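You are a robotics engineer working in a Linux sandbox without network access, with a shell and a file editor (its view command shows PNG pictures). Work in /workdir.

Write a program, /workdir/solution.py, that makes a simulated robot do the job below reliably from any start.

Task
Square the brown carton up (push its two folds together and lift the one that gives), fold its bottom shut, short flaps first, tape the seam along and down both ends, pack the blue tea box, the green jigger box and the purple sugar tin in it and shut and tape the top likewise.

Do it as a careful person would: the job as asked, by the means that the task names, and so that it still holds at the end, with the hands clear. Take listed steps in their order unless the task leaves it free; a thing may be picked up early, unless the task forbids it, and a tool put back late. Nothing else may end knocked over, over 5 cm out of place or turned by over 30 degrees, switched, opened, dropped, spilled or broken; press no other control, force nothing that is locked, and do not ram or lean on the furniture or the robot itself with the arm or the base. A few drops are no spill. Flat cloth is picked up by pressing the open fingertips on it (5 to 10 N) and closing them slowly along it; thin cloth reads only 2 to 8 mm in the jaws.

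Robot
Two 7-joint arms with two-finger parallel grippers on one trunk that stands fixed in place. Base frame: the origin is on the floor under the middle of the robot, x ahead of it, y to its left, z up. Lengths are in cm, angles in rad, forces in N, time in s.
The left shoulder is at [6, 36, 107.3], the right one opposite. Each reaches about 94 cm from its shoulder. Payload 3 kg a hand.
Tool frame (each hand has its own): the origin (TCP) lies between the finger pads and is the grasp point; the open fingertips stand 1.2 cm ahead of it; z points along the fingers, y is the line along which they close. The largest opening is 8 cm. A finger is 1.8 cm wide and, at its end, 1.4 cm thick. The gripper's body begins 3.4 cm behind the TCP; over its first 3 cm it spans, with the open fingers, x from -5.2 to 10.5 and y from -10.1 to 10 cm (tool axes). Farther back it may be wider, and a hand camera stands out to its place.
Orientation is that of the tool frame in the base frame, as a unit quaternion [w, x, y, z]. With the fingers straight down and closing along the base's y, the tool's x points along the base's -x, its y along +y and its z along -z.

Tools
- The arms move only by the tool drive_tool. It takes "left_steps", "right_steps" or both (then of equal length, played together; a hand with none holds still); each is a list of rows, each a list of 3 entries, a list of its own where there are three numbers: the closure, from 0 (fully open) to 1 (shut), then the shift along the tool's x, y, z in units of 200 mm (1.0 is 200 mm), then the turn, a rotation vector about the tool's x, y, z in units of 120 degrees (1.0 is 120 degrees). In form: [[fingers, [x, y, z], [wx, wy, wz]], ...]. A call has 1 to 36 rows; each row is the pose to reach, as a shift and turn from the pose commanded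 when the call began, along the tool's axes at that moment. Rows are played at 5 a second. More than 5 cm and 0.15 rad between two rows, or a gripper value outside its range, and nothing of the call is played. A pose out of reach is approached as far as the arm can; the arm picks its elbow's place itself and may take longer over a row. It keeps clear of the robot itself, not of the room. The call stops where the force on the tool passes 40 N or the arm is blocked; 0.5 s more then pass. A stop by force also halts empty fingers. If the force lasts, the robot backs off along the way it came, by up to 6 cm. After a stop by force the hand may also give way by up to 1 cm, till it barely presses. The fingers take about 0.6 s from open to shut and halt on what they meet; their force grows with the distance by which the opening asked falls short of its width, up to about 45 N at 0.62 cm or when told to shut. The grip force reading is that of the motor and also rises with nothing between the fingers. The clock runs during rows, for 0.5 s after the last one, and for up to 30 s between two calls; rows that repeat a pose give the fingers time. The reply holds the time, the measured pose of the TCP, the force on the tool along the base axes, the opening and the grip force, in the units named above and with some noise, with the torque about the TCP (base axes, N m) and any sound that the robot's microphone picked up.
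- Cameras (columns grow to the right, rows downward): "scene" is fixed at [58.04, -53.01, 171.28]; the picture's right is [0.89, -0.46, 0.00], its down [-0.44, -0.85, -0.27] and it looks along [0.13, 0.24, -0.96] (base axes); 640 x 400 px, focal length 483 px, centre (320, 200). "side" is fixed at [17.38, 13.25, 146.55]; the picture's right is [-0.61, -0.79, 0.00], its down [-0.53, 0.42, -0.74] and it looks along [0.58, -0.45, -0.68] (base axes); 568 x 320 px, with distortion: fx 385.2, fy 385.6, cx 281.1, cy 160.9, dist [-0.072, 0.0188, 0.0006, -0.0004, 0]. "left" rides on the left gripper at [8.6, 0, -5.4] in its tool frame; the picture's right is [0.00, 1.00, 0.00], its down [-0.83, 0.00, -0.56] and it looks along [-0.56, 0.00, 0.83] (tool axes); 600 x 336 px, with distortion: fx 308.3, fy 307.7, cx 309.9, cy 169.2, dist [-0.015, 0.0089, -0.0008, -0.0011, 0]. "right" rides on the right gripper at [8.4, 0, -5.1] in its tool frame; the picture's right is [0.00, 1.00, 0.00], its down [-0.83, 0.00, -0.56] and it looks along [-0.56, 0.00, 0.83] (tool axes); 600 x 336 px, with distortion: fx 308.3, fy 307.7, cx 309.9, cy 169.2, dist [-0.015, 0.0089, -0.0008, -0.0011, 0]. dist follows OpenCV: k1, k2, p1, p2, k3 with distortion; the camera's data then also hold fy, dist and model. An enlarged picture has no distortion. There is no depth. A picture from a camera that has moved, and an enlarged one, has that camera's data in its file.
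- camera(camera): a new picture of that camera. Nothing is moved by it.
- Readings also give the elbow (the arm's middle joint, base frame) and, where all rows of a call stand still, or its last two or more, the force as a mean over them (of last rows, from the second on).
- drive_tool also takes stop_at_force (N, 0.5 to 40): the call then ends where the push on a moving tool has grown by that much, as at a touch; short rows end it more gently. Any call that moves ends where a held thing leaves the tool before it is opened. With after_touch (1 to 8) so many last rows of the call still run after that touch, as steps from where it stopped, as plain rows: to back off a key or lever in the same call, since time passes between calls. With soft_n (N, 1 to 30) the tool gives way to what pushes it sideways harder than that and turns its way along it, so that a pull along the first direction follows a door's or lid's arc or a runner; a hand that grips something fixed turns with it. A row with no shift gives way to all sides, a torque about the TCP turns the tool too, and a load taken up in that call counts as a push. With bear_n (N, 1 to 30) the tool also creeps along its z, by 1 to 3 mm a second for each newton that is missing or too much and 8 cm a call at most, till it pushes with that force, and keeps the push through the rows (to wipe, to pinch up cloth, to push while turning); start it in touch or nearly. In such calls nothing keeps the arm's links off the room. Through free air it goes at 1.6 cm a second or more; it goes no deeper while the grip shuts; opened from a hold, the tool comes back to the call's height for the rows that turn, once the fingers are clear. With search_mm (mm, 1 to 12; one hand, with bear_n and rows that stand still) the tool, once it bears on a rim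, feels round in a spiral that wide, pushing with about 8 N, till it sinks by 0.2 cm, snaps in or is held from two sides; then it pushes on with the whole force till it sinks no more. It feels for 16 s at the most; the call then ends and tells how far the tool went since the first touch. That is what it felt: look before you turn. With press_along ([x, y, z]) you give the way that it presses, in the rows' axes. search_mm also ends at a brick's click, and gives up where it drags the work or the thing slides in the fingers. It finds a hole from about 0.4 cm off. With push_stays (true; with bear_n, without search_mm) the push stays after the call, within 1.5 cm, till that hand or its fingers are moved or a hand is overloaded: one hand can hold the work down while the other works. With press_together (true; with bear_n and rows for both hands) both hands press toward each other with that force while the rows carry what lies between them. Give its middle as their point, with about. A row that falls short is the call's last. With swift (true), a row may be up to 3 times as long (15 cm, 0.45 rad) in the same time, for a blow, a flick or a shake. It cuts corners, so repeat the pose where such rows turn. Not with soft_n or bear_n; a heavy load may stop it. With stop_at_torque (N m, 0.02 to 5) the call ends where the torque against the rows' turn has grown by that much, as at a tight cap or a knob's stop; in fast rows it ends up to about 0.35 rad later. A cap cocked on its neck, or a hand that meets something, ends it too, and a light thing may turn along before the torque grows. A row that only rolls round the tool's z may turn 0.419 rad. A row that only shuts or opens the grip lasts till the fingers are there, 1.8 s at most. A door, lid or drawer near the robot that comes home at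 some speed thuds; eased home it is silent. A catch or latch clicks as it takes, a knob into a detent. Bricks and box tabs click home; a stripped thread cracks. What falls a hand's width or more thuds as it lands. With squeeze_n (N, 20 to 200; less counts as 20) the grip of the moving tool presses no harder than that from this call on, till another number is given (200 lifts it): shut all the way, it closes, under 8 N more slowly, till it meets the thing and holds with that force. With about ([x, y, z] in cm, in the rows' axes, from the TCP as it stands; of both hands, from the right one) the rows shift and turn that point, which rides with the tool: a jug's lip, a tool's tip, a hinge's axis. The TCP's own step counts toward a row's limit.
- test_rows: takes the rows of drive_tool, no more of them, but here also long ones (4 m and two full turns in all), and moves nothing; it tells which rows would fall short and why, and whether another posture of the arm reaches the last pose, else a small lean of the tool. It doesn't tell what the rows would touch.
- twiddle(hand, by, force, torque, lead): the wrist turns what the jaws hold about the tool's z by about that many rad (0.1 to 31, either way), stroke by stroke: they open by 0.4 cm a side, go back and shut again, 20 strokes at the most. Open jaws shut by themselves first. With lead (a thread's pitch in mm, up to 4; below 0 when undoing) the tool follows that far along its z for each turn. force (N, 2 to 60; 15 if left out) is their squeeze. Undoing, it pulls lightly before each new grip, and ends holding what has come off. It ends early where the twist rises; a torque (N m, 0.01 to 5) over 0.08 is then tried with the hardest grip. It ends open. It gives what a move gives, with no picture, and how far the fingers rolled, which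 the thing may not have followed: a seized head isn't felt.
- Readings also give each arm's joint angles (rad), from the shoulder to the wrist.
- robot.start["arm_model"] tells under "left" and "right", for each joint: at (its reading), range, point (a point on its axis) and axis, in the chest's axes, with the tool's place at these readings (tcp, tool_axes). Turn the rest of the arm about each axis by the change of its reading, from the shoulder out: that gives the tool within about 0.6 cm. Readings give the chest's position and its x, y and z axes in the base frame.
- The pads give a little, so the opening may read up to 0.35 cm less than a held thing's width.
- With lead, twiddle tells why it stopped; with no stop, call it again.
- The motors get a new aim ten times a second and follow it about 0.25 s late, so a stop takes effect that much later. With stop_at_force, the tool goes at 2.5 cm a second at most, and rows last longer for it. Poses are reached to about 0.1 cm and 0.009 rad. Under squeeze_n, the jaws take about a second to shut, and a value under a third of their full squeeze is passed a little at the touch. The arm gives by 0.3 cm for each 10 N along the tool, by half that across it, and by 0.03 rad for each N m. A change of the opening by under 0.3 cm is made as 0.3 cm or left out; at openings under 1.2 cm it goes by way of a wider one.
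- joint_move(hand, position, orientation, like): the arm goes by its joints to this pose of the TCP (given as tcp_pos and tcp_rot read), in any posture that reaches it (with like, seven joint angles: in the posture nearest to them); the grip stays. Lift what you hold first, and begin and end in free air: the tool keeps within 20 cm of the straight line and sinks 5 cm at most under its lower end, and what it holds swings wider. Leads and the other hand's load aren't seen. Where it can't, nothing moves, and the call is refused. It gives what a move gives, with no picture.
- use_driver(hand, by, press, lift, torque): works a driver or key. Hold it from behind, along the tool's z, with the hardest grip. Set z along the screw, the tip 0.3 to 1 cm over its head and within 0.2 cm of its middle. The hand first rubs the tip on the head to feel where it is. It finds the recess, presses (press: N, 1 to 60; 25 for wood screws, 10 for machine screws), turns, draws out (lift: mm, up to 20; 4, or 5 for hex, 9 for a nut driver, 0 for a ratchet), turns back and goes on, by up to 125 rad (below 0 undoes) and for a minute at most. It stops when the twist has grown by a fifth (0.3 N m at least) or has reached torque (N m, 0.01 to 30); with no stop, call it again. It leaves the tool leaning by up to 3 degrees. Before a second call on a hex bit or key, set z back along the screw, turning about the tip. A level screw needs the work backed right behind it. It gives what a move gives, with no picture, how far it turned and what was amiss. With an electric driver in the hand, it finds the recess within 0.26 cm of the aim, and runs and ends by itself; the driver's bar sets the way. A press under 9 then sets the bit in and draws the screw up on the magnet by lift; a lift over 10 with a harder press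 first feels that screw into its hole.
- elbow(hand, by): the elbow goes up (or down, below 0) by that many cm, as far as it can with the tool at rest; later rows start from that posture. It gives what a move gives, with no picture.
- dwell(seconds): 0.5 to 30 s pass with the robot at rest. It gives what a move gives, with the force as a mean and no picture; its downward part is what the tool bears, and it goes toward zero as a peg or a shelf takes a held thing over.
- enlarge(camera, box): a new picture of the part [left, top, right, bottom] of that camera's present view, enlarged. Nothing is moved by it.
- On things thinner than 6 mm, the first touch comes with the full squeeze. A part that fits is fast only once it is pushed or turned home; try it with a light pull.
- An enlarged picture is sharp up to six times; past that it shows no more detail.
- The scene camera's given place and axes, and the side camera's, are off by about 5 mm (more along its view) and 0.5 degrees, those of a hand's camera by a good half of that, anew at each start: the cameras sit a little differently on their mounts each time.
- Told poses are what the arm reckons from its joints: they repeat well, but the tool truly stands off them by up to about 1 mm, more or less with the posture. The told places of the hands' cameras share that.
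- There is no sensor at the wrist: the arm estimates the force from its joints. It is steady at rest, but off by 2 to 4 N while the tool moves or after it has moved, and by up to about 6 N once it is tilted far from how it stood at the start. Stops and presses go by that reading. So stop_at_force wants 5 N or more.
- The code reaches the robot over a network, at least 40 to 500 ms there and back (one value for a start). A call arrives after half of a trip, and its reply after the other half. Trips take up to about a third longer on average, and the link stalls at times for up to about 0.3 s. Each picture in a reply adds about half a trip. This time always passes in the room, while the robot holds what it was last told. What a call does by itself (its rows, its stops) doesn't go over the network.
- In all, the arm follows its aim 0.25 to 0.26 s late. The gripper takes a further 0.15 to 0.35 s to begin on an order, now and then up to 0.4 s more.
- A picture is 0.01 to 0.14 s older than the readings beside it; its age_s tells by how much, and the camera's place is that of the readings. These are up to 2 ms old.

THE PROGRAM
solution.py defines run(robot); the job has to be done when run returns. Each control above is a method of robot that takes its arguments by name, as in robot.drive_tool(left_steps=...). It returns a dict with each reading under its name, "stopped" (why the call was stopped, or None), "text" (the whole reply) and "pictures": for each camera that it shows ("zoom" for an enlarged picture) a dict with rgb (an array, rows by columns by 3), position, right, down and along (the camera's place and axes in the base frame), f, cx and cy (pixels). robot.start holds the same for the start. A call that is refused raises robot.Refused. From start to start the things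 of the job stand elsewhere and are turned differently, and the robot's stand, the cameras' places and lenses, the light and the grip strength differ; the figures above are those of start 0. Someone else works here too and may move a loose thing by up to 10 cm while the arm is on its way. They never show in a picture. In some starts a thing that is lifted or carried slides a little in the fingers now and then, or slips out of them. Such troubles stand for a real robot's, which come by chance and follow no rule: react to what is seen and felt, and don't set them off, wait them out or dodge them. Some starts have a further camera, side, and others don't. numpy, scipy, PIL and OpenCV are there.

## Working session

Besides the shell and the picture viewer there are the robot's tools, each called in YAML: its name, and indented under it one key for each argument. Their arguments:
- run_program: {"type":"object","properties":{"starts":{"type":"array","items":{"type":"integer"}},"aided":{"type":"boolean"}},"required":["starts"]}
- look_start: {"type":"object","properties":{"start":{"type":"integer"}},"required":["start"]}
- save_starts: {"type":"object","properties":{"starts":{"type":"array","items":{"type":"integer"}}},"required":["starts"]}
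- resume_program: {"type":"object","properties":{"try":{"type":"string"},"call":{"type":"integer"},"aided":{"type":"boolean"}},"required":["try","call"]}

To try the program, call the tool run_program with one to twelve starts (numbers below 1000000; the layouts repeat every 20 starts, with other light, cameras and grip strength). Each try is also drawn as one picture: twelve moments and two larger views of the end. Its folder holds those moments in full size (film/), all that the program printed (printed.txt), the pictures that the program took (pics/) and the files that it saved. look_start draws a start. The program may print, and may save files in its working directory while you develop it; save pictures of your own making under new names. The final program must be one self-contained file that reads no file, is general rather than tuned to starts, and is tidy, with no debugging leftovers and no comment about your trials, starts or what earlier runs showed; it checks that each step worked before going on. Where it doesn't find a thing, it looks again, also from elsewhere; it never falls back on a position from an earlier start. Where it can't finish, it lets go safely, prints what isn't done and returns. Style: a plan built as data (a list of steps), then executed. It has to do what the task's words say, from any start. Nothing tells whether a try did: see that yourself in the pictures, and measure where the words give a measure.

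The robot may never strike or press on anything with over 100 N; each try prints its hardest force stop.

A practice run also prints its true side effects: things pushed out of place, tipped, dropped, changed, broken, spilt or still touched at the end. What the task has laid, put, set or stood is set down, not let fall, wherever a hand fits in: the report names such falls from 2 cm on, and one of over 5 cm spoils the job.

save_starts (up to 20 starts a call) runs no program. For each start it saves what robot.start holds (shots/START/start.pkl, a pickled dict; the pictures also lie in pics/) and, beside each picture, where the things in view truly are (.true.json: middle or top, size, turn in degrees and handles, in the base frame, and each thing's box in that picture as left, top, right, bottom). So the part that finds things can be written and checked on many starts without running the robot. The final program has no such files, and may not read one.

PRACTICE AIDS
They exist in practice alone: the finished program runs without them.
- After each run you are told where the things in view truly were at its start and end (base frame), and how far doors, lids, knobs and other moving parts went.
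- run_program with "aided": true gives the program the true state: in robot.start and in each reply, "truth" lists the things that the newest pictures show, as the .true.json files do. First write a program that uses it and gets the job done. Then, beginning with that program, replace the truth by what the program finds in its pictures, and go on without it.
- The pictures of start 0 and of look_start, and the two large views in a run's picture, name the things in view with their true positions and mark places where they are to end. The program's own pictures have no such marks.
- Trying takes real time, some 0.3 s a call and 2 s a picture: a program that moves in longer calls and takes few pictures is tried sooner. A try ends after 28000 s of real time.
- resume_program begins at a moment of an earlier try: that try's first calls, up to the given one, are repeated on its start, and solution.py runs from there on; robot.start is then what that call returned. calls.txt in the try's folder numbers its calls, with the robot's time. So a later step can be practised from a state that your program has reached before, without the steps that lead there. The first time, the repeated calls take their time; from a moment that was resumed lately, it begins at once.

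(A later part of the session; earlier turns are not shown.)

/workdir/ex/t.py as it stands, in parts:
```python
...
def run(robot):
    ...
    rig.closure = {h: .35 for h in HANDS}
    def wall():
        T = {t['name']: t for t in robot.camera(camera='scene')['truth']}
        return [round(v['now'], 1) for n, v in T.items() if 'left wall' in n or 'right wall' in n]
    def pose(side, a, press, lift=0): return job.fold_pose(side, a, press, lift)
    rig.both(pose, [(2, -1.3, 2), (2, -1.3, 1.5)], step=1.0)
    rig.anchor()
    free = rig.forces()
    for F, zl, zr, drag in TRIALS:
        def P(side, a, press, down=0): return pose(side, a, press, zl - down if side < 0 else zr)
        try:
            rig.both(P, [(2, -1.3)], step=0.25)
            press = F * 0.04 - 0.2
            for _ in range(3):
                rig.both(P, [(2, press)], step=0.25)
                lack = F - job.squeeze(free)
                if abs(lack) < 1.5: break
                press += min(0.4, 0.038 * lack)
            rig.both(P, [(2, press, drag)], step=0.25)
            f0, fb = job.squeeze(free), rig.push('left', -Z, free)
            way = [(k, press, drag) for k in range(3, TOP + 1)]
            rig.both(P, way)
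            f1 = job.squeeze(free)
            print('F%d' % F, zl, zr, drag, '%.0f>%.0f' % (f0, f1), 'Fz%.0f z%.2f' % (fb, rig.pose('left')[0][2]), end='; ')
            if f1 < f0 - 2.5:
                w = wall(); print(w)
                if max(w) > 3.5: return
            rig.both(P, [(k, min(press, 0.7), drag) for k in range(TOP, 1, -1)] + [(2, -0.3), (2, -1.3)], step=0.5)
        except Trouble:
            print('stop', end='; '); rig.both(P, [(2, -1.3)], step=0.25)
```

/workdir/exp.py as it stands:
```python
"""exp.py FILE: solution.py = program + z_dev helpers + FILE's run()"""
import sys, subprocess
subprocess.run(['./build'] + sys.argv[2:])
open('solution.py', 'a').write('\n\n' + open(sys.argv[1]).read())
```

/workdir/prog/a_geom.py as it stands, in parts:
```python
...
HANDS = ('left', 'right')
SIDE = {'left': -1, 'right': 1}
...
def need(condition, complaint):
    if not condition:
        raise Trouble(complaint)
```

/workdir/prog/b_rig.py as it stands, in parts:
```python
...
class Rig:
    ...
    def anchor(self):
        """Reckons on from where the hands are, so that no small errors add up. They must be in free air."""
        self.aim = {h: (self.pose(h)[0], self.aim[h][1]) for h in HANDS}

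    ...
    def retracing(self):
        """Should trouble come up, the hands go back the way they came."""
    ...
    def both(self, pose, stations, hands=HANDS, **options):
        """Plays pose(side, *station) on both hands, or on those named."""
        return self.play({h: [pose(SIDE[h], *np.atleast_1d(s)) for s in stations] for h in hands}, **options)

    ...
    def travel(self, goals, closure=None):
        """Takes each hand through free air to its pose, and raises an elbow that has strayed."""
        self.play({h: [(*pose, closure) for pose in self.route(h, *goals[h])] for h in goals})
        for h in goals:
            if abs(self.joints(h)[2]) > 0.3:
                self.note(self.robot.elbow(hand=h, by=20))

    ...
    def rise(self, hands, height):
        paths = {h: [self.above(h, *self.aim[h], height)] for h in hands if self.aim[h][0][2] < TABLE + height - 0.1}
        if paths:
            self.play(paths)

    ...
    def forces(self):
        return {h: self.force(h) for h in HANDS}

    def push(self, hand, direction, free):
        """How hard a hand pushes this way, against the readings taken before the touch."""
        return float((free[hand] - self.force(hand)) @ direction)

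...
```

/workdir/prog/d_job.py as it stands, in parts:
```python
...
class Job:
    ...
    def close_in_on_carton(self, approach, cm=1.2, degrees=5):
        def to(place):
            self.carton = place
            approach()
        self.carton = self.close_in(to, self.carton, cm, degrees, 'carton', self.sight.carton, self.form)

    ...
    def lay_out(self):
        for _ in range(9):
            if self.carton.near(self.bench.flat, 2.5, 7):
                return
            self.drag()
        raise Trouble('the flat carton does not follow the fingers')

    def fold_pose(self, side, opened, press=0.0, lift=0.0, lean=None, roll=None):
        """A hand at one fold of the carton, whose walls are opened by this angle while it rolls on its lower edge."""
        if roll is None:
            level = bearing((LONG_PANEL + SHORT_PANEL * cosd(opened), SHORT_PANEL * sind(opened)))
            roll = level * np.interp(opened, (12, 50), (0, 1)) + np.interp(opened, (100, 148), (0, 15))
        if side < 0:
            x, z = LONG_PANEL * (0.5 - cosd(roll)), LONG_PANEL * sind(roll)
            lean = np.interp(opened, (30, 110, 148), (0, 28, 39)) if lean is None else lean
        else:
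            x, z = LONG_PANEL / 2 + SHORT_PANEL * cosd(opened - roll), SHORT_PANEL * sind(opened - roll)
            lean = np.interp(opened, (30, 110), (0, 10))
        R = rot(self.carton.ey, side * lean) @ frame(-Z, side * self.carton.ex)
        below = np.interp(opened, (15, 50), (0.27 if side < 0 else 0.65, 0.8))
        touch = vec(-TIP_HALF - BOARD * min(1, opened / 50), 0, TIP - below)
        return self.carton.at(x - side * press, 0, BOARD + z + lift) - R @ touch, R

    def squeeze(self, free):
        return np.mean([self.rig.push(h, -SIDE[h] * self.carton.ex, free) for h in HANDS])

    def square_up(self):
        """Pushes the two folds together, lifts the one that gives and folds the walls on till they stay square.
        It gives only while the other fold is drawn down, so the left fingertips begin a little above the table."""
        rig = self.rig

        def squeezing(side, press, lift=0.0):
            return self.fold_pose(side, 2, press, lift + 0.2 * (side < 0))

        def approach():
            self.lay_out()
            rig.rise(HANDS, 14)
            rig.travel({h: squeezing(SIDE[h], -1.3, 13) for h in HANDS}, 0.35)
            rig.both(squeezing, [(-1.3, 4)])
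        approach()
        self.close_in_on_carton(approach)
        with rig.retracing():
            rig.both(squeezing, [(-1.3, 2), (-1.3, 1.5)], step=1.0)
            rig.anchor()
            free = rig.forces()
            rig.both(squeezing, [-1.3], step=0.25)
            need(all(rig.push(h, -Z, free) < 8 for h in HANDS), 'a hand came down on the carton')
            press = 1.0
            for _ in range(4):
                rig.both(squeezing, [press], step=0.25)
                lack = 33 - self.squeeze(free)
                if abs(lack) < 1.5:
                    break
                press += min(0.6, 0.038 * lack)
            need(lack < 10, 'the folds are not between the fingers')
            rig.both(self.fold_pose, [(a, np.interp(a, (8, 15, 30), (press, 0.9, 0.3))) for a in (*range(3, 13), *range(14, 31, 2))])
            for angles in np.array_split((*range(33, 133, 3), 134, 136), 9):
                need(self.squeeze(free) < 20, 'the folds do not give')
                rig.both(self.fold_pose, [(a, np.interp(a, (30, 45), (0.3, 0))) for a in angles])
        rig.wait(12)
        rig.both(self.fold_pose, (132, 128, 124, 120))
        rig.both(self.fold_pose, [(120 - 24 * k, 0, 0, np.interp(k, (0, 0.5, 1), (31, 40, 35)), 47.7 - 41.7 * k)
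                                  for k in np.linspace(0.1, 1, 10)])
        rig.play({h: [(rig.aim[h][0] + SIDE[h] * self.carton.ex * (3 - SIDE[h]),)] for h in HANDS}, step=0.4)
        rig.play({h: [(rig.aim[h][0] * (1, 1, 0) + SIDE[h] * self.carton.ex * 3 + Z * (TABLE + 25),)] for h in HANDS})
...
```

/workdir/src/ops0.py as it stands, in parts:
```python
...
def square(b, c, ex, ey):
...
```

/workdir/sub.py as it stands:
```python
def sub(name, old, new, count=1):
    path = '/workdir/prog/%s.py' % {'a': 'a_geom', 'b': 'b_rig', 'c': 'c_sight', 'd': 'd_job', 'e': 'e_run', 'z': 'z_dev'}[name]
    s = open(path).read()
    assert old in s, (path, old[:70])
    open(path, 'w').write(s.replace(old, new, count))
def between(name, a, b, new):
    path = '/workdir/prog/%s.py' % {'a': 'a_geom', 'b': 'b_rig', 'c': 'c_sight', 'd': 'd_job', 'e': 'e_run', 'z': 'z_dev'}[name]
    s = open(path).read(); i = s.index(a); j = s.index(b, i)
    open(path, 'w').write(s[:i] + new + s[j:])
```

```bash
cd /workdir && python3 - <<'EOF'
s=open('ex/e7.py').read()
a=s.index("            print('F%d'"); b=s.index("            rig.both(P, [(k, min")
s=s[:a]+"            print('F%d' % F, zl, zr, drag, '%.0f' % f0, 'Fz%.0f z%.2f' % (fb, rig.pose('left')[0][2]), 'OPEN' if max(wall()) > 3 else '-', end='; ')\n"+s[b:]
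open('ex/e7.py','w').write(s)
EOF
(echo "CALL=99; CARTON=Place(66.71,-13.11,-85.9); TOP=7
TRIALS=[(F,zl,zr,0.3) for F in (20,24,28,32) for zl in (0.1,0.25) for zr in (-0.1,0.2,0.4,0.55)]"; cat ex/e7.py) > ex/t.py && python3 exp.py ex/t.py
```

```text
(no output)
```

resume_program:
  try: "095_start214"
  call: 99
  aided: true

```text
start 214: the program ran to its end; ended at 476 s after 253 calls; force stops 1, the hardest at 40 N; side effects: none; picture: runs/099_start214/film.png
truly, at the start (base frame, cm): brown carton middle [71.0, -32.0, 74.2], turned -111.0 degrees; blue tea box middle [80.7, -2.6, 76.1], turned 165.0 degrees; brown carton inside top [66.8, -30.3, 80.8], turned -111.0 degrees; green jigger box middle [66.5, -1.2, 76.1], turned 180.0 degrees; purple sugar tin middle [68.0, -11.1, 76.0], turned -33.0 degrees; brown carton back bottom flap middle [58.4, -41.0, 75.0], turned to 0.0 degrees (shut 90.0, open 0.0); brown carton front bottom flap middle [63.2, -28.9, 74.2], turned to 0.0 degrees (shut 90.0, open 0.0); brown carton back wall middle [66.2, -44.0, 75.0], turned to 178.0 degrees (shut 90.0, open 0.0); brown carton left bottom flap middle [64.6, -26.2, 74.8], turned to 0.0 degrees (shut 90.0, open 0.0); brown carton left wall middle [72.1, -29.1, 74.8], turned to 2.0 degrees (shut 90.0, open 0.0); brown carton back top flap middle [74.0, -47.1, 75.0], turned to 0.0 degrees (shut 90.0, open 0.0); brown carton front top flap middle [78.8, -35.0, 74.2], turned to 0.0 degrees (shut 90.0, open 0.0); brown carton left top flap middle [79.5, -32.1, 74.8], turned to 0.0 degrees (shut 90.0, open 0.0)
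truly, at the end (base frame, cm): brown carton middle [68.5, -13.1, 74.2], turned -86.0 degrees; blue tea box middle [70.0, 25.1, 76.1], turned 89.0 degrees; brown carton inside top [64.0, -13.4, 80.8], turned -86.0 degrees; green jigger box middle [60.0, 25.0, 76.1], turned -90.0 degrees; purple sugar tin middle [80.0, 24.8, 76.0], turned 57.0 degrees; brown carton right wall middle [69.6, -29.0, 74.4], turned to 2.0 degrees (shut 90.0, open 0.0); brown carton left wall middle [68.3, -10.1, 74.8], turned to 2.0 degrees (shut 90.0, open 0.0); brown carton left bottom flap middle [60.3, -10.6, 74.8], turned to 0.0 degrees (shut 90.0, open 0.0); brown carton right bottom flap middle [61.6, -29.6, 74.4], turned to -0.0 degrees (shut 90.0, open 0.0); brown carton back wall middle [69.4, -26.0, 75.0], turned to 178.0 degrees (shut 90.0, open 0.0); brown carton right top flap middle [77.5, -28.5, 74.4], turned to -0.0 degrees (shut 90.0, open 0.0); brown carton left top flap middle [76.2, -9.5, 74.8], turned to 0.0 degrees (shut 90.0, open 0.0); brown carton back bottom flap middle [61.0, -26.6, 75.0], turned to 0.0 degrees (shut 90.0, open 0.0); brown carton front bottom flap middle [60.1, -13.6, 74.2], turned to 0.0 degrees (shut 90.0, open 0.0); brown carton back top flap middle [77.7, -25.4, 75.0], turned to 0.0 degrees (shut 90.0, open 0.0); brown carton front top flap middle [76.8, -12.5, 74.2], turned to 0.0 degrees (shut 90.0, open 0.0)
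truly, parts that move: brown carton back bottom flap turns from 90 (shut) to 0 (open) degrees: 0 at the start, 0 to 0 on the way, 0 at the end; brown carton front bottom flap turns from 90 (shut) to 0 (open) degrees: 0 at the start, 0 to 0 on the way, 0 at the end; brown carton back wall turns from 90 (shut) to 0 (open) degrees: 178 at the start, 172.2 to 178 on the way, 178 at the end; brown carton left bottom flap turns from 90 (shut) to 0 (open) degrees: 0 at the start, 0 to 0 on the way, 0 at the end; brown carton left wall turns from 90 (shut) to 0 (open) degrees: 2 at the start, 2 to 7.8 on the way, 2 at the end; brown carton back top flap turns from 90 (shut) to 0 (open) degrees: 0 at the start, 0 to 0 on the way, 0 at the end; brown carton front top flap turns from 90 (shut) to 0 (open) degrees: 0 at the start, 0 to 0 on the way, 0 at the end; brown carton left top flap turns from 90 (shut) to 0 (open) degrees: 0 at the start, 0 to 0 on the way, 0 at the end
F20 0.1 -0.1 0.3 21 Fz11 z75.47 -; F20 0.1 0.2 0.3 21 Fz10 z75.41 -; F20 0.1 0.4 0.3 21 Fz10 z75.46 OPEN; F20 0.1 0.55 0.3 20 Fz9 z75.37 OPEN; F20 0.25 -0.1 0.3 20 Fz7 z75.55 -; F20 0.25 0.2 0.3 20 Fz8 z75.56 -; F20 0.25 0.4 0.3 20 Fz9 z75.54 -; F20 0.25 0.55 0.3 19 Fz7 z75.56 -; F24 0.1 -0.1 0.3 25 Fz10 z75.43 OPEN; F24 0.1 0.2 0.3 25 Fz11 z75.44 OPEN; F24 0.1 0.4 0.3 24 Fz9 z75.41 OPEN; F24 0.1 0.55 0.3 25 Fz11 z75.39 OPEN; F24 0.25 -0.1 0.3 25 Fz12 z75.55 -; F24 0.25 0.2 0.3 24 Fz11 z75.55 -; F24 0.25 0.4 0.3 24 Fz11 z75.55 -; F24 0.25 0.55 0.3 25 Fz10 z75.53 OPEN; F28 0.1 -0.1 0.3 29 Fz12 z75.46 OPEN; F28 0.1 0.2 0.3 28 Fz11 z75.42 OPEN; F28 0.1 0.4 0.3 29 Fz15 z75.41 OPEN; F28 0.1 0.55 0.3 29 Fz12 z75.44 OPEN; F28 0.25 -0.1 0.3 28 Fz12 z75.56 -; F28 0.25 0.2 0.3 28 Fz13 z75.56 -; F28 0.25 0.4 0.3 28 Fz12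 z75.56 -; F28 0.25 0.55 0.3 28 Fz12 z75.54 OPEN; F32 0.1 -0.1 0.3 32 Fz13 z75.46 OPEN; F32 0.1 0.2 0.3 32 Fz13 z75.42 OPEN; F32 0.1 0.4 0.3 33 Fz14 z75.42 OPEN; stop; F32 0.25 -0.1 0.3 32 Fz14 z75.52 -; F32 0.25 0.2 0.3 32 Fz12 z75.50 OPEN; F32 0.25 0.4 0.3 32 Fz14 z75.51 OPEN; F32 0.25 0.55 0.3 32 Fz13 z75.52 OPEN;
```

```bash
cd /workdir && python3 - <<'EOF'
s=open('ex/e7.py').read()
s=s.replace("    for F, zl", """    rig.both(pose, [(2, -1.3, 0.2)], step=0.25)
    print('z at +.2', [round(rig.pose(h)[0][2], 2) for h in HANDS])
    rig.both(lambda side: pose(side, 2, -1.3, -0.3 if side < 0 else -0.38), [()], step=0.25)
    print('table', [(round(rig.pose(h)[0][2], 2), round(rig.push(h, -Z, free))) for h in HANDS])
    for F, zl""")
s=s.replace("print('F%d' % F, zl, zr, drag, '%.0f' % f0, 'Fz%.0f z%.2f' % (fb, rig.pose('left')[0][2]), 'OPEN' if max(wall()) > 3 else '-', end='; ')", "print('F%.0f' % f0, zl, zr, drag, 'Fz%.0f z%.2f' % (fb, rig.pose('left')[0][2]), 'OPEN' if max(wall()) > 3 else '-', end='; ')")
open('ex/e7.py','w').write(s)
EOF
(echo "CALL=152; CARTON=Place(66.71, -13.55, -84.9); TOP=7
TRIALS=[(F,zl,zr,d) for F in (18,23,28) for zl,d in ((0,0),(0,0.3),(0.1,0.1),(0.1,0.3),(0.2,0.3)) for zr in (0,0.4)]"; cat ex/e7.py) > ex/t.py && python3 exp.py ex/t.py
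```

```text
(no output)
```

resume_program:
  try: "089_start185"
  call: 152
  aided: true

```text
start 185: the program ran to its end; ended at 555 s after 242 calls; force stops 0; side effects: none; picture: runs/100_start185/film.png
truly, at the start (base frame, cm): brown carton middle [72.1, -28.5, 74.2], turned -100.0 degrees; blue tea box middle [65.9, -5.7, 76.1], turned 112.0 degrees; brown carton inside top [67.7, -27.7, 80.8], turned -100.0 degrees; green jigger box middle [86.4, -13.2, 76.1], turned -57.0 degrees; purple sugar tin middle [80.1, -0.3, 76.0], turned 7.0 degrees; brown carton back bottom flap middle [61.6, -39.8, 75.0], turned to 0.0 degrees (shut 90.0, open 0.0); brown carton front bottom flap middle [63.8, -27.0, 74.2], turned to 0.0 degrees (shut 90.0, open 0.0); brown carton right bottom flap middle [61.5, -42.9, 74.4], turned to -0.0 degrees (shut 90.0, open 0.0); brown carton left bottom flap middle [64.7, -24.1, 74.8], turned to 0.0 degrees (shut 90.0, open 0.0); brown carton back wall middle [69.8, -41.3, 75.0], turned to 178.0 degrees (shut 90.0, open 0.0); brown carton right wall middle [69.3, -44.3, 74.4], turned to 2.0 degrees (shut 90.0, open 0.0); brown carton left wall middle [72.6, -25.5, 74.8], turned to 2.0 degrees (shut 90.0, open 0.0)
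truly, at the end (base frame, cm): brown carton middle [68.5, -13.5, 74.2], turned -84.0 degrees; blue tea box middle [70.1, 24.6, 76.1], turned 90.0 degrees; brown carton inside top [64.0, -14.0, 80.8], turned -84.0 degrees; green jigger box middle [80.0, 24.6, 76.1], turned -90.0 degrees; purple sugar tin middle [60.0, 24.9, 76.0], turned 96.0 degrees; brown carton left wall middle [68.2, -10.5, 74.8], turned to 2.0 degrees (shut 90.0, open 0.0); brown carton right wall middle [70.1, -29.4, 74.4], turned to 2.0 degrees (shut 90.0, open 0.0); brown carton right bottom flap middle [62.2, -30.2, 74.4], turned to -0.0 degrees (shut 90.0, open 0.0); brown carton left bottom flap middle [60.2, -11.3, 74.8], turned to 0.0 degrees (shut 90.0, open 0.0); brown carton back wall middle [69.8, -26.4, 75.0], turned to 178.0 degrees (shut 90.0, open 0.0); brown carton left top flap middle [76.1, -9.7, 74.8], turned to 0.0 degrees (shut 90.0, open 0.0); brown carton back bottom flap middle [61.5, -27.3, 75.0], turned to 0.0 degrees (shut 90.0, open 0.0); brown carton right top flap middle [78.1, -28.6, 74.4], turned to -0.0 degrees (shut 90.0, open 0.0); brown carton front bottom flap middle [60.1, -14.4, 74.2], turned to 0.1 degrees (shut 90.0, open 0.0); brown carton front top flap middle [76.8, -12.6, 74.2], turned to 0.0 degrees (shut 90.0, open 0.0); brown carton back top flap middle [78.2, -25.5, 75.0], turned to 0.0 degrees (shut 90.0, open 0.0)
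truly, parts that move: brown carton back bottom flap turns from 90 (shut) to 0 (open) degrees: 0 at the start, 0 to 0 on the way, 0 at the end; brown carton front bottom flap turns from 90 (shut) to 0 (open) degrees: 0 at the start, 0 to 0.1 on the way, 0.1 at the end; brown carton right bottom flap turns from 90 (shut) to 0 (open) degrees: -0 at the start, -0 to -0 on the way, -0 at the end; brown carton left bottom flap turns from 90 (shut) to 0 (open) degrees: 0 at the start, 0 to 0 on the way, 0 at the end; brown carton back wall turns from 90 (shut) to 0 (open) degrees: 178 at the start, 172.1 to 178 on the way, 178 at the end; brown carton right wall turns from 90 (shut) to 0 (open) degrees: 2 at the start, 2 to 8 on the way, 2 at the end; brown carton left wall turns from 90 (shut) to 0 (open) degrees: 2 at the start, 2 to 8 on the way, 2 at the end; brown carton left top flap turns from 90 (shut) to 0 (open) degrees: 0 at the start, 0 to 0 on the way, 0 at the end
z at +.2 [np.float64(75.51), np.float64(75.61)]
table [(np.float64(75.22), 4), (np.float64(75.34), 6)]
F17 0 0 0 Fz4 z75.30 -; F17 0 0.4 0 Fz3 z75.29 -; F19 0 0 0.3 Fz10 z75.34 -; F18 0 0.4 0.3 Fz6 z75.18 -; F18 0.1 0 0.1 Fz6 z75.40 -; F18 0.1 0.4 0.1 Fz6 z75.40 OPEN; F18 0.1 0 0.3 Fz10 z75.39 -; F19 0.1 0.4 0.3 Fz10 z75.41 -; F18 0.2 0 0.3 Fz9 z75.51 -; F18 0.2 0.4 0.3 Fz10 z75.49 OPEN; F22 0 0 0 Fz6 z75.32 -; F22 0 0.4 0 Fz6 z75.33 OPEN; F23 0 0 0.3 Fz14 z75.37 -; F22 0 0.4 0.3 Fz11 z75.27 OPEN; F22 0.1 0 0.1 Fz8 z75.42 -; F24 0.1 0.4 0.1 Fz9 z75.38 OPEN; F23 0.1 0 0.3 Fz11 z75.40 OPEN; F22 0.1 0.4 0.3 Fz12 z75.42 OPEN; F23 0.2 0 0.3 Fz10 z75.52 OPEN; F23 0.2 0.4 0.3 Fz11 z75.53 OPEN; F27 0 0 0 Fz9 z75.36 OPEN; F28 0 0.4 0 Fz8 z75.33 OPEN; F27 0 0 0.3 Fz12 z75.30 OPEN; F28 0 0.4 0.3 Fz12 z75.32 OPEN;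 F28 0.1 0 0.1 Fz10 z75.45 OPEN; F28 0.1 0.4 0.1 Fz10 z75.43 OPEN; F29 0.1 0 0.3 Fz13 z75.46 OPEN; F29 0.1 0.4 0.3 Fz12 z75.42 OPEN; F28 0.2 0 0.3 Fz11 z75.49 OPEN; F29 0.2 0.4 0.3 Fz13 z75.51 OPEN;
```

```bash
cd /workdir && cp -r prog prog_ctx16 && python3 - <<'EOF'
from sub import *
sub('d', """        below = np.interp(opened, (15, 50), (0.27 if side < 0 else 0.65, 0.8))
""", """        below = np.interp(opened, (2, 3, 9, 20, 50), (0.18, 0.4, 0.4, 0.3, 0.8) if side < 0 else (0.25, 0.25, 0.25, 0.65, 0.8))
""")
between('d', "    def square_up(self):", "            for angles in np.array_split((*range(33, 133, 3)", '''    def square_up(self):
        """Pushes the two folds together, lifts the one that gives and folds the walls on till they stay square.
        It gives most easily with the fingertips' edges between the two layers and the other fold drawn down."""
        rig = self.rig

        def approach():
            self.lay_out()
            rig.rise(HANDS, 14)
            rig.travel({h: self.fold_pose(SIDE[h], 2, -1.3, 13) for h in HANDS}, 0.35)
            rig.both(self.fold_pose, [(2, -1.3, 4)])
        approach()
        self.close_in_on_carton(approach)
        with rig.retracing():
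            rig.both(self.fold_pose, [(2, -1.3, 2), (2, -1.3, 1.5)], step=1.0)
            rig.anchor()
            free = rig.forces()
            rig.both(self.fold_pose, [(2, -1.3)], step=0.25)
            need(all(rig.push(h, -Z, free) < 8 for h in HANDS), 'a hand came down on the carton')
            press = 1.0
            for _ in range(4):
                rig.both(self.fold_pose, [(2, press)], step=0.25)
                lack = 31 - self.squeeze(free)
                if abs(lack) < 1.5:
                    break
                press += min(0.6, 0.038 * lack)
            need(lack < 10, 'the folds are not between the fingers')
            rig.both(self.fold_pose, [(a, press) for a in range(3, 9)])
            rig.both(self.fold_pose, [(a, np.interp(a, (8, 15, 30), (press, 0.9, 0.3))) for a in (*range(9, 13), *range(14, 31, 2))])
''')
EOF
sed -n '/def fold_pose/,/rig.wait(12)/p' prog/d_job.py; cat sub.py; ./build last=2
```

```text
    def fold_pose(self, side, opened, press=0.0, lift=0.0, lean=None, roll=None):
        """A hand at one fold of the carton, whose walls are opened by this angle while it rolls on its lower edge."""
        if roll is None:
            level = bearing((LONG_PANEL + SHORT_PANEL * cosd(opened), SHORT_PANEL * sind(opened)))
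            roll = level * np.interp(opened, (12, 50), (0, 1)) + np.interp(opened, (100, 148), (0, 15))
        if side < 0:
            x, z = LONG_PANEL * (0.5 - cosd(roll)), LONG_PANEL * sind(roll)
            lean = np.interp(opened, (30, 110, 148), (0, 28, 39)) if lean is None else lean
        else:
            x, z = LONG_PANEL / 2 + SHORT_PANEL * cosd(opened - roll), SHORT_PANEL * sind(opened - roll)
            lean = np.interp(opened, (30, 110), (0, 10))
        R = rot(self.carton.ey, side * lean) @ frame(-Z, side * self.carton.ex)
        below = np.interp(opened, (2, 3, 9, 20, 50), (0.18, 0.4, 0.4, 0.3, 0.8) if side < 0 else (0.25, 0.25, 0.25, 0.65, 0.8))
        touch = vec(-TIP_HALF - BOARD * min(1, opened / 50), 0, TIP - below)
        return self.carton.at(x - side * press, 0, BOARD + z + lift) - R @ touch, R

    def squeeze(self, free):
        return np.mean([self.rig.push(h, -SIDE[h] * self.carton.ex, free) for h in HANDS])

    def square_up(self):
        """Pushes the two folds together, lifts the one that gives and folds the walls on till they stay square.
        It gives most easily with the fingertips' edges between the two layers and the other fold drawn down."""
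        rig = self.rig

        def approach():
            self.lay_out()
            rig.rise(HANDS, 14)
            rig.travel({h: self.fold_pose(SIDE[h], 2, -1.3, 13) for h in HANDS}, 0.35)
            rig.both(self.fold_pose, [(2, -1.3, 4)])
        approach()
        self.close_in_on_carton(approach)
        with rig.retracing():
            rig.both(self.fold_pose, [(2, -1.3, 2), (2, -1.3, 1.5)], step=1.0)
            rig.anchor()
            free = rig.forces()
            rig.both(self.fold_pose, [(2, -1.3)], step=0.25)
            need(all(rig.push(h, -Z, free) < 8 for h in HANDS), 'a hand came down on the carton')
            press = 1.0
            for _ in range(4):
                rig.both(self.fold_pose, [(2, press)], step=0.25)
                lack = 31 - self.squeeze(free)
                if abs(lack) < 1.5:
                    break
                press += min(0.6, 0.038 * lack)
            need(lack < 10, 'the folds are not between the fingers')
            rig.both(self.fold_pose, [(a, press) for a in range(3, 9)])
            rig.both(self.fold_pose, [(a, np.interp(a, (8, 15, 30), (press, 0.9, 0.3))) for a in (*range(9, 13), *range(14, 31, 2))])
            for angles in np.array_split((*range(33, 133, 3), 134, 136), 9):
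                need(self.squeeze(free) < 20, 'the folds do not give')
                rig.both(self.fold_pose, [(a, np.interp(a, (30, 45), (0.3, 0))) for a in angles])
        rig.wait(12)
def sub(name, old, new, count=1):
    path = '/workdir/prog/%s.py' % {'a': 'a_geom', 'b': 'b_rig', 'c': 'c_sight', 'd': 'd_job', 'e': 'e_run', 'z': 'z_dev'}[name]
    s = open(path).read()
    assert old in s, (path, old[:70])
    open(path, 'w').write(s.replace(old, new, count))
def between(name, a, b, new):
    path = '/workdir/prog/%s.py' % {'a': 'a_geom', 'b': 'b_rig', 'c': 'c_sight', 'd': 'd_job', 'e': 'e_run', 'z': 'z_dev'}[name]
    s = open(path).read(); i = s.index(a); j = s.index(b, i)
    open(path, 'w').write(s[:i] + new + s[j:])
```

```bash
cd /workdir && cat prog/c_sight.py
```

```text
# ---------------------------------------------------------------- shapes, each a list of convex solids

def block(place, xs, ys, zs):
    return np.array([place.at(*corner) for corner in itertools.product(xs, ys, zs)])


def drum(place, x, y, radius, zs):
    return np.array([place.at(x + radius * cosd(a), y + radius * sind(a), z) for a in range(0, 360, 20) for z in zs])


def item_shape(name, place):
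    length, width, height = SIZES[name]
    if name == TIN:
        return [drum(place, 0, 0, width / 2 - 0.2, (0, height))]
    return [block(place, (-length / 2, length / 2), (-width / 2, width / 2), (0, height))]


ORIGIN = Place(0, 0, 0)
GUN_HANDLE = block(ORIGIN, (-14.8, -2.4), (-2.65, -0.8), (1.3, 4.25)) - ORIGIN.c
GUN_HUB = drum(ORIGIN, *GUN_ROLL[:2], 3.45, (5.1,)) - ORIGIN.c
GUN_TAPE = drum(ORIGIN, *GUN_ROLL[:2], 5.2, (0.6, 5.1)) - ORIGIN.c
GUN_PLATE = np.array([(-4, 1.9, 0), (6, 1.9, 0), (14.2, -5.6, 0), (-3.8, -3.3, 0)])

# The ways in which the tape gun can lie: rolled about its handle, its nose raised, its middle this high.
# On its back it rests on the round of its roll, at any pitch.
PLATE_DOWN, PLATE_UP, ON_BACK, ON_ROLLER = 0, 180, -90, 90
LIES = [(PLATE_DOWN, 0, 2.8), (PLATE_UP, 0, 2.7), (ON_ROLLER, 6.5, 4.6)]
LIES += [(ON_BACK, pitch, 5.35 - 3.75 * sind(pitch) + 0.9 * cosd(pitch)) for pitch in (21.5, 0, -17, -33, -48.5)]


class Gun:
    """The tape gun on the table."""

    def __init__(self, place, lie=LIES[0]):
        self.place, self.lie = place, lie
        self.side, self.pitch, height = lie
        self.middle, self.on_edge = place.at(z=height), self.side in (ON_BACK, ON_ROLLER)
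        self.axes = rot(Z, place.yaw) @ rot(Y, -self.pitch) @ rot(X, self.side)

    def at(self, points):
        return self.middle + (points - GUN_MIDDLE) @ self.axes.T

    def shifted(self, *move):
        return Gun(self.place.shifted(*move), self.lie)

    def near(self, other, cm, degrees):
        return self.side == other.side and self.place.near(other.place, cm, degrees)

    def parts(self, eye):
        """The handle, the hub's face and the roll as seen from there, and the side plate if it hides them."""
        behind = (eye - self.middle) @ self.axes[:, 2] < -GUN_MIDDLE[2]
        parts = (GUN_HANDLE, GUN_HUB * (1, 1, 0.1), GUN_TAPE, GUN_PLATE) if behind else (GUN_HANDLE, GUN_HUB, GUN_TAPE)
        return [self.at(part) for part in parts]


class Lying(collections.namedtuple('Lying', 'opened')):
    """The carton on a long wall, its other walls opened by this angle."""

    def shape(self, place):
        x, z = SHORT_PANEL * cosd(self.opened), SHORT_PANEL * sind(self.opened)
        ends = LONG_PANEL / 2 + 0.25
        return [np.array([place.at(side * ends + up * x, y, 0.1 + up * (z + 0.4))
                          for side in (-1, 1) for up in (0, 1) for y in (-11.6, 11.6)])]


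class Standing(collections.namedtuple('Standing', 'top short long')):
    """The carton on end: its height, and the angles of its upper flaps, two of each kind."""

    def with_flap(self, pair, which, angle):
        angles = list(getattr(self, pair))
        angles[which] = angle
        return self._replace(**{pair: tuple(angles)})

    def shape(self, place):
        xs, ys, foot = (-LONG_PANEL / 2, LONG_PANEL / 2), (-SHORT_PANEL / 2, SHORT_PANEL / 2), self.top - TOP_UP
        solids = [block(place, xs, ys, (0,))] if foot == 0 else []
        for inset, zs in [(0, (foot, self.top - 0.4))] + ([(0.4, (0, foot))] if foot else []):
            solids += [block(place, (side * HALF_LENGTH,), (ys[0] + inset, ys[1] - inset), zs) for side in (-1, 1)]
            solids += [block(place, (xs[0] + inset, xs[1] - inset), (side * HALF_WIDTH,), zs) for side in (-1, 1)]
        for pair, half in (('short', ys[1] - 0.4), ('long', xs[1] - 0.4)):
            flaps = Flaps(place, self.top, pair)
            for side, angle in zip((-1, 1), getattr(self, pair)):
                hinge, along, _ = flaps.axes(side, angle)
                solids.append(np.array([hinge + along * r + np.cross(flaps.across, Z) * s
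                                        for r in (0, FLAP_LENGTH) for s in (-half, half)]))
        return solids


FLAT, TUBE = Lying(2), Lying(90)


def robot_shape(rig, camera):
    """Generous hulls of what may stand between this camera and the table."""
    ball = np.array([unit(d) for d in itertools.product((-1, 0, 1), repeat=3) if any(d)])
    solids = []
    for hand in HANDS:
        p, R = rig.pose(hand)
        half = rig.width(hand) / 2
        parts = [[(x, side * (half + out), z) for x in (-1.3, 1.3) for out, z in ((-0.3, 1.5), (1.8, 1.5), (-0.3, -1.2), (1, -3.4), (4.5, -3.4))]
                 for side in (-1, 1)]
        if hand != camera:
            parts += [list(itertools.product((-4.5, 4.5), (-11.5, 11.5), (-11.5, -2.8))),
                      list(itertools.product((-7.5, 11.5), (-3.2, 3.2), (-10, -2.8)))]
            joints = rig.arm[hand].forward(rig.joints(hand))[2]
            chain = [(joints[1], 10), (joints[3], 11), (joints[5], 12), (p - R[:, 2] * 24, 7.5), (p - R[:, 2] * 14, 7)]
            solids += [np.vstack([a + ball * ra, b + ball * rb]) for (a, ra), (b, rb) in zip(chain, chain[1:])]
        solids += [p + np.array(part) @ R.T for part in parts]
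    return solids


# ---------------------------------------------------------------- seeing

# Colours as directions from white in the plane of log(red / green) and log(blue / green):
# from and to which angle, and how far from white.
BROWN, TEAL, ORANGE = 'brown', 'teal', 'orange'
HUES = {BLUE: (84, 135, 0.22, 9), TIN: (42, 82, 0.25, 9), GREEN: (189, 245, 0.13, 9), TEAL: (155, 191, 0.22, 9),
        BROWN: (285, 320, 0.2, 0.62), ORANGE: (278, 312, 0.62, 9)}


class Picture:
    """One picture, freed of lens distortion and colour cast, with the part that the robot hides.
    A camera's white is taken from its first view of the table."""

    def __init__(self, data, covers, white):
        self.position = np.array(data['position'], float)
        self.axes = np.array([data['right'], data['down'], data['along']], float)
        self.focal, self.centre = vec(data['f'], data.get('fy', data['f'])), vec(data['cx'], data['cy']) - 0.5
        rgb = np.asarray(data['rgb'], np.float32)
        if data.get('dist') is not None:
            lens = np.array([[self.focal[0], 0, self.centre[0]], [0, self.focal[1], self.centre[1]], [0, 0, 1]])
            rgb = cv2.undistort(rgb, lens, np.asarray(data['dist'], float))
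        self.size = rgb.shape[:2]
        self.free = ~self.draw(covers)
        rgb = cv2.GaussianBlur(rgb, (0, 0), 1.0)
        logs = np.log(rgb + 6)
        self.logs, self.light, tint = logs, logs[..., 1], logs[..., ::2] - logs[..., 1:2]
        self.bright = np.percentile(self.light, 90)
        self.white = self.table_tint(rgb, tint) if white is None else white
        tint = tint - (0 if self.white is None else self.white)
        tint = np.where(rgb[..., ::2] < 250, tint, np.maximum(tint, 0)) * (rgb[..., 1:2] < 240)
        self.hue, self.chroma = np.degrees(np.arctan2(tint[..., 1], tint[..., 0])) % 360, np.linalg.norm(tint, axis=2)

    def table_tint(self, rgb, tint):
        """The tint of the table, if possible from where it is not overexposed; None if too little of it shows."""
        table = self.free & self.on_table()
        if table.mean() < 0.05 or self.position[2] < TABLE + 30:
            return None
        brightest = np.percentile(self.light[table], 95)
        rough = np.median(tint[table & (self.light > brightest - 0.2)], axis=0)
        pale = table & (self.light > brightest - 0.6) & (np.abs(tint - rough).max(axis=2) < 0.2) & (rgb.max(axis=2) < 248)
        return np.median(tint[pale], axis=0) if pale.mean() > 0.005 else rough

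    def project(self, points):
        seen = (points - self.position) @ self.axes.T
        return seen[..., :2] / np.maximum(seen[..., 2:], 1e-3) * self.focal + self.centre

    def draw(self, solids):
        """Which pixels these solids cover."""
        mask = np.zeros(self.size, np.uint8)
        for points in solids:
            depth = (points - self.position) @ self.axes[2] - 1.0
            ahead = depth > 0
            if not ahead.all():
                share = depth[ahead, None] / (depth[ahead, None] - depth[~ahead])
                cuts = points[ahead, None] + share[..., None] * (points[~ahead] - points[ahead, None])
                points = np.vstack([points[ahead], cuts.reshape(-1, 3)])
            if len(points) > 2:
                cv2.fillConvexPoly(mask, cv2.convexHull(np.round(self.project(points) * 16).astype(np.int32)), 1, shift=4)
        return mask.view(bool)

    def on_table(self, edge=50):
        return self.draw([block(ORIGIN, (edge + 0.7, 93), (-80, 19), (0,))])

    def grey(self):
        """The white table, in light or shade, and the wall."""
        return self.free & (self.chroma < 0.14) & (self.light > self.bright - 1.4)

    def colour(self, name):
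        first, last, low, high = HUES[name]
        return self.free & (self.hue > first) & (self.hue < last) & (self.chroma > low) & (self.chroma < high)

    def sample(self, image, points):
        """The image's values at a grid of points; 0 outside the picture."""
        where = np.clip(self.project(points), -9, 9999).astype(np.float32)
        return cv2.remap(image.astype(np.float32), where, None, cv2.INTER_LINEAR)

    def strip(self, points):
        """For each row of points, how much a band about half as wide as the row differs from both of its sides:
        in colour, or in tint alone, which a shadow leaves as it is."""
        colours, free = self.sample(self.logs, points), self.sample(self.free, points) > 0.9
        contrasts = []
        for values, middle in itertools.product((colours, colours - colours.mean(axis=2, keepdims=True)),
                                                range(16, points.shape[1] - 16)):
            band, *sides = (np.median(values[:, middle + a:middle + b], axis=1) for a, b in ((-6, 7), (-16, -12), (13, 17)))
            left, right = (band - side for side in sides)
            alike = np.maximum(np.sum(left * right, axis=1), 0) / (np.linalg.norm([left, right], axis=2).max(axis=0) + 1e-6)
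            contrasts.append(alike * free[:, middle - 16:middle + 17].all(axis=1))
        return np.max(contrasts, axis=0)


def ground(xs, ys, height):
    return np.stack(np.meshgrid(xs, ys, [TABLE + height], indexing='ij'), axis=-1)[:, :, 0]


class Evidence:
    """For each pixel of some pictures, whether it speaks for a thing (1), against it (-1) or says nothing (0)."""

    def __init__(self, pictures, votes, near=None):
        """Given the thing's place, each pixel counts by the area that it shows there."""
        self.pictures = pictures
        self.votes = [cv2.GaussianBlur(votes(picture).astype(np.float32), (0, 0), 1.0) for picture in pictures]
        self.weights = [(np.linalg.norm(near.at(z=8) - picture.position) / picture.focal[0] * 5) ** 2 if near else 1.0
                        for picture in pictures]

    def score(self, solids):
        return sum(weight * float(votes[picture.draw(solids)].sum())
                   for picture, votes, weight in zip(self.pictures, self.votes, self.weights))

    def agreement(self, solids):
        """How well the shape fits, from -1 to 1."""
        counts = [np.abs(votes[picture.draw(solids)]).sum() for picture, votes in zip(self.pictures, self.votes)]
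        return self.score(solids) / max(1, np.dot(counts, self.weights))

    def told(self, solids):
        """The largest share of the shape that any one picture tells about."""
        return max(np.abs(votes[picture.draw(solids)]).sum()
                   / max(1, cv2.contourArea(cv2.convexHull(picture.project(np.vstack(solids)).astype(np.float32))))
                   for picture, votes in zip(self.pictures, self.votes))

    def fit(self, shape, starts, step=1.0, turn=4.0):
        """The place near the best of the starts at which the shape fits best."""
        best, place = max(((self.score(shape(start)), start) for start in starts), key=lambda pair: pair[0])
        while step > 0.04:
            moves = [(step, 0, 0), (-step, 0, 0), (0, step, 0), (0, -step, 0)]
            moves += [(0, y * step / 2, s * turn) for s in (-1, 1) for y in (0, -1, 1)] if turn else []
            score, moved = max(((self.score(shape(p)), p) for p in (place.shifted(*move) for move in moves)), key=lambda pair: pair[0])
            if score > best:
                best, place = score, moved
            else:
                step, turn = step / 2, turn / 2
        return place

    def patch(self, inner, outer, height):
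        """The spot on the table with most of the colour within the inner radius and least out to the outer one."""
        xs, ys = np.arange(44, 100, 0.5), np.arange(-85, 46, 0.5)
        seen = np.max([picture.sample(votes > 0.3, ground(xs, ys, height)) for picture, votes in zip(self.pictures, self.votes)], axis=0)
        radius = np.hypot(*np.mgrid[-2 * outer:2 * outer + 1, -2 * outer:2 * outer + 1]) / 2
        weights = np.where(radius < inner, 1 - 0.3 * radius / inner, -1.0 * (radius <= outer))
        fits = cv2.filter2D(seen, -1, weights, borderType=cv2.BORDER_CONSTANT)
        i, j = np.unravel_index((fits - 1e6 * (ys > 36)).argmax(), fits.shape)
        return xs[i], ys[j]


class GunEvidence(Evidence):
    """What speaks for the tape gun: teal where its handle and hub would show, and tape where its roll would."""

    def __init__(self, pictures):
        super().__init__(pictures, lambda picture: picture.colour(TEAL) * 2.0 - picture.free)
        self.tape = Evidence(pictures, lambda picture: (picture.colour(ORANGE) | picture.colour(BROWN)) * 2.0 - picture.free)

    def tally(self, gun):
        """For each picture the votes on the handle, the hub and the roll."""
        for picture, teal, tape in zip(self.pictures, self.votes, self.tape.votes):
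            handle, hub, roll, *plate = gun.parts(picture.position)
            shown = ~picture.draw(plate)
            handle, hub = picture.draw([handle]) & shown, picture.draw([hub]) & shown
            yield teal[handle], teal[hub], tape[picture.draw([roll]) & shown & ~hub & ~handle]

    def score(self, gun):
        return sum(float(handle.sum() + hub.sum() + 0.5 * roll.sum()) for handle, hub, roll in self.tally(gun))

    def agreement(self, gun):
        counts = sum(np.abs(handle).sum() + np.abs(hub).sum() + 0.5 * np.abs(roll).sum() for handle, hub, roll in self.tally(gun))
        return self.score(gun) / (counts + 100)

    def told(self, gun):
        return min(Evidence.told(self, [gun.at(part)]) for part in (GUN_HANDLE, GUN_TAPE))

    def refined(self, gun):
        return self.fit(lambda moved: moved, [gun])

    def best(self, lie, spot):
        """The best fit of a gun that lies this way, with one of its teal parts at the spot."""
        parts = Gun(ORIGIN, lie).at(np.array([GUN_ROLL, GUN_GRASP, GUN_BUTT, (GUN_GRASP + GUN_BUTT) / 2]))
        starts = [Gun(Place(*spot, yaw).shifted(-x, -y), lie) for yaw in range(-180, 180, 12) for x, y, _ in parts]
        return max(map(self.refined, sorted(starts, key=self.score)[-2:]), key=self.score)


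class Sight:
    """Finds the things. A finder takes pictures and gives a place, or None if they don't show the thing well enough."""

    GUN_LOOKOUT = vec(58, -60, 108)
    LOOKOUTS = (('left', vec(56, 8, 106)), ('right', vec(58, -30, 106)), ('right', GUN_LOOKOUT),
                ('left', vec(70, 5, 108)), ('left', vec(60, 25, 106)), ('right', vec(72, -35, 108)))

    def __init__(self, rig):
        self.rig = rig
        self.white = dict.fromkeys(('scene', 'side', *HANDS))
        self.edge, self.pictures = 50.0, []

    def look(self):
        """New pictures; a camera that turns out not to be there is forgotten."""
        self.pictures = []
        for camera in list(self.white):
            try:
                data = self.rig.robot.camera(camera=camera)['pictures'][camera]
            except self.rig.robot.Refused:
                del self.white[camera]
                continue
            self.pictures.append(Picture(data, robot_shape(self.rig, camera), self.white[camera]))
            self.white[camera] = self.pictures[-1].white
        return self.pictures

    def handle_seat(self):
        """How the tape gun's handle sits in the right hand: how far out along the fingers, by how wide it looks,
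        and how far it has sunk through them, if so far that its end shows."""
        data = self.rig.robot.camera(camera='right')['pictures']['right']
        picture, (p, R) = Picture(data, [], self.white['right']), self.rig.pose('right')
        rows, middle = np.arange(20, 260), int(picture.centre[0])
        teal = ((picture.hue > 140) & (picture.hue < 205) & (picture.chroma > 0.15))[rows]
        widths = np.argmin(teal[:, middle:], axis=1) + np.argmin(teal[:, middle - 1::-1], axis=1)
        shown = widths > 30
        if not shown.any():
            return vec(0, HANDLE_BEYOND - 1)
        eye = (picture.position - p) @ R
        rays = (picture.axes[2] + np.outer((rows[shown] - picture.centre[1]) / picture.focal[1], picture.axes[1])) @ R
        out = eye[2] + np.median(rays[:, 2] * picture.focal[0] * HANDLE_WIDTH / widths[shown])
        end = eye[0] + rays[0, 0] / rays[0, 2] * (out + 3 - eye[2])
        return vec(out, 0 if shown[:15].any() else HANDLE_BEYOND - end)

    def search(self, what, finder, *arguments):
        """Looks with all cameras, then with the hands at rest, then from other places."""
        found = finder(self.look(), *arguments)
        for hand, p in ((None, None), *self.LOOKOUTS):
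            if found is not None:
                return found
            self.rig.rest([h for h in HANDS if h != hand])
            if hand:
                self.rig.rise([hand], 27)
                self.rig.travel({hand: (p, upright(180))})
            found = finder(self.look(), *arguments)
        need(found is not None, 'the %s is not to be seen' % what)
        return found

    def table_edge(self, pictures):
        """The x at which the white table begins."""
        xs, ys = np.arange(44, 70, 0.25), np.arange(-70, 18.0)
        points = ground(xs, ys, 0)
        free = sum(picture.sample(picture.free, points).sum(axis=1) for picture in pictures)
        white = sum(picture.sample(picture.grey() & (picture.light > picture.bright - 0.7), points).sum(axis=1) for picture in pictures)
        share = white / np.maximum(free, 1)
        rise = [share[i:i + 8].mean() - share[i - 8:i].mean() for i in range(8, len(xs) - 8)]
        return float(xs[8 + np.argmax(rise)]) if max(rise) > 0.25 else None

    def item(self, pictures, name, near=None):
        evidence = Evidence(pictures, lambda picture: picture.colour(name) * 1.5 - picture.free * 0.5)
        x, y = evidence.patch(6, 9, 3)
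        starts = [Place(x + dx, y + dy, yaw) for yaw in range(0, 1 if name == TIN else 180, 15)
                  for dx in (-1.5, 0, 1.5) for dy in (-1.5, 0, 1.5)]
        place = evidence.fit(lambda p: item_shape(name, p), starts + ([near] if near else []), turn=0 if name == TIN else 8)
        fits, told = evidence.agreement(item_shape(name, place)), evidence.told(item_shape(name, place))
        around = evidence.agreement([drum(place, 0, 0, SIZES[name][0], (0, 4))])
        DEBUG.append((name, fits, told, around))
        if fits < 0.4 or told < 0.35 or around > fits - 0.3:
            return None
        if near:
            return Place(*place.c[:2], near.yaw + (0 if name == TIN else wrap(place.yaw - near.yaw, 180)))
        return place

    def gun(self, pictures, near=None):
        """The tape gun, whichever way it lies."""
        evidence = GunEvidence(pictures)
        fits = [evidence.refined(near)] if near else []
        if not near or not fits[0].near(near, 2, 10) or evidence.agreement(fits[0]) < 0.75:
            spot = evidence.patch(4, 4, 4.5)
            fits = sorted(fits + [evidence.best(lie, spot) for lie in LIES], key=evidence.score)
        gun = fits[-1]
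        rival = max([0] + [evidence.score(fit) for fit in fits if fit.side != gun.side])
        DEBUG.append(('gun', evidence.agreement(gun), evidence.told(gun), rival / (abs(evidence.score(gun)) + 1), gun.side, gun.pitch))
        expected = near and gun.near(near, 2, 10) and evidence.told(gun) > 0.2
        plain = evidence.told(gun) > 0.7 and rival < 0.75 * evidence.score(gun)
        least = 0.25 if plain and rival < 0.3 * evidence.score(gun) else 0.35
        return gun if evidence.agreement(gun) > least and (expected or plain) else None

    def board(self, pictures, near=None):
        """Off the white table, brown may be the wooden floor, which is a little redder than the carton."""
        def votes(picture):
            counts = picture.on_table(self.edge) | (picture.hue < 309) & bool(near)
            return ((picture.colour(BROWN) | picture.colour(ORANGE)) & counts) * 1.0 - picture.grey()
        return Evidence(pictures, votes, near)

    def flat(self, pictures, near=None):
        """The flat carton. The slits between its upper flaps tell at which end the fold gives."""
        evidence = self.board(pictures)
        x, y = evidence.patch(14, 14, 0.5)
        starts = [Place(x + dx, y + dy, yaw) for yaw in range(-180, 0, 15) for dx in (-3, 0, 3) for dy in (-3, 0, 3)]
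        starts += [near.shifted(SHORT_PANEL / 2)] if near else []
        middle = evidence.fit(lambda p: FLAT.shape(p.shifted(-SHORT_PANEL / 2)), starts, step=2)
        shape = FLAT.shape(middle.shifted(-SHORT_PANEL / 2))
        fits, told = evidence.agreement(shape), evidence.told(shape)
        slits = self.slit(pictures, middle) - self.slit(pictures, middle.shifted(turn=180))
        DEBUG.append(('flat', fits, told, slits))
        if near and abs(near.ex @ middle.ex) > 0.7:
            slits = near.ex @ middle.ex
        if fits < 0.82 or told < 0.3 or abs(slits) < 0.1:
            return None
        return middle.shifted(turn=0 if slits > 0 else 180).shifted(-SHORT_PANEL / 2)

    def slit(self, pictures, middle):
        """How dark the slits are where they would be."""
        x, depths = (SHORT_PANEL - LONG_PANEL) / 2, [0.0]
        for picture, side in itertools.product(pictures, (-1, 1)):
            points = np.array([[middle.at(x + dx, side * y, 0.9) for y in np.arange(6, 10.5, 0.3)] for dx in np.arange(-2.4, 2.5, 0.15)])
            if picture.sample(picture.free, points).min() > 0.9:
                profile = np.median(picture.sample(picture.light, points), axis=1)
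                depths.append(max(min(profile[i - 6], profile[i + 6]) - profile[i] for i in range(8, 25)))
        return max(depths)

    def carton(self, pictures, form, near):
        """The carton, which should have this form and stand about there.
        The hands place it more exactly than the cameras see it, so a small difference counts little."""
        if form == FLAT:
            return self.flat(pictures, near)
        evidence = self.board(pictures, near)
        place = evidence.fit(form.shape, [near])
        if evidence.agreement(form.shape(place)) < 0.88 or not place.near(near, 1.5, 6):
            starts = [near.shifted(x, y, turn) for x in range(-9, 10, 3) for y in range(-9, 10, 3) for turn in (-24, 0, 24)]
            place = evidence.fit(form.shape, starts + [place], step=2, turn=8)
        if isinstance(form, Standing) and evidence.agreement(form.shape(place)) < 0.86:
            form, place = max((self.fit_flaps(evidence, form, start) for start in (near, place)),
                              key=lambda fit: evidence.score(fit[0].shape(fit[1])))
        fits, told = evidence.agreement(form.shape(place)), evidence.told(form.shape(place))
        DEBUG.append(('carton', fits, told))
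        if fits < 0.8 or told < 0.15:
            return None
        worse = 1 - evidence.score(form.shape(near)) / evidence.score(form.shape(place))
        return near.toward(place, np.interp(worse, (0.02, 0.07), (0.2, 1)))

    @staticmethod
    def fit_flaps(evidence, form, place):
        """The form and place that fit best if the flaps are not where they should be."""
        for _ in range(2):
            for pair, which in itertools.product(FLAPS, (0, 1)):
                forms = [form] + [form.with_flap(pair, which, angle) for angle in range(-80, 81, 20)]
                form = max(forms, key=lambda f: evidence.score(f.shape(place)))
            place = evidence.fit(form.shape, [place])
        return form, place

    def prefers(self, pictures, place, shape, other):
        """From -1 to 1, how much more the pictures speak for one shape of the carton than for another."""
        evidence = self.board(pictures, place)
        votes = [weight * votes * (picture.draw(shape) * 1.0 - picture.draw(other))
                 for picture, votes, weight in zip(pictures, evidence.votes, evidence.weights)]
        told = sum(np.abs(v).sum() for v in votes)
        result = sum(v.sum() for v in votes) / (told + 200)
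        DEBUG.append(('prefers', result, told))
        return result

    def inside(self, pictures, name, carton):
        """How many square cm of the thing are seen through the carton's opening. The tin's underside is bare metal."""
        points = np.array([[carton.at(x, y, TOP_UP) for x in np.arange(-9, 9.1, 0.5)] for y in np.arange(-6, 6.1, 0.5)])
        shown = [picture.sample(picture.colour(name), points) for picture in pictures]
        if name == TIN:
            shown += [cv2.erode(picture.sample(picture.grey(), points), np.ones((5, 5)), borderValue=0) * 4 for picture in pictures]
        DEBUG.append(('inside', [area.sum() / 4 for area in shown]))
        return max(area.sum() / 4 for area in shown)

    def taped(self, pictures, carton, top):
        """Whether tape shows all along the seam and down both ends. It may look orange or glare,
        so any strip counts that stands out from the board on both of its sides."""
        faces = [(Z, [carton.at(x, 0, top) for x in np.arange(-7.5, 7.6)])]
        faces += [(side * carton.ex, [carton.at(side * HALF_LENGTH, 0, top - z) for z in (2.2, 2.8, 3.4, 4.0)]) for side in (-1, 1)]
        across = np.outer(np.arange(-6, 6.1, 0.25), carton.ey)
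        for normal, line in faces:
            points, contrast = np.array(line)[:, None] + across, np.zeros(len(line))
            for picture in pictures:
                if unit(picture.position - line[0]) @ normal > 0.25:
                    contrast = np.maximum(contrast, picture.strip(points))
            DEBUG.append(('taped', contrast.min(), np.median(contrast)))
            if (contrast < 0.09).sum() > 1:
                return False
        return True


DEBUG = []
```

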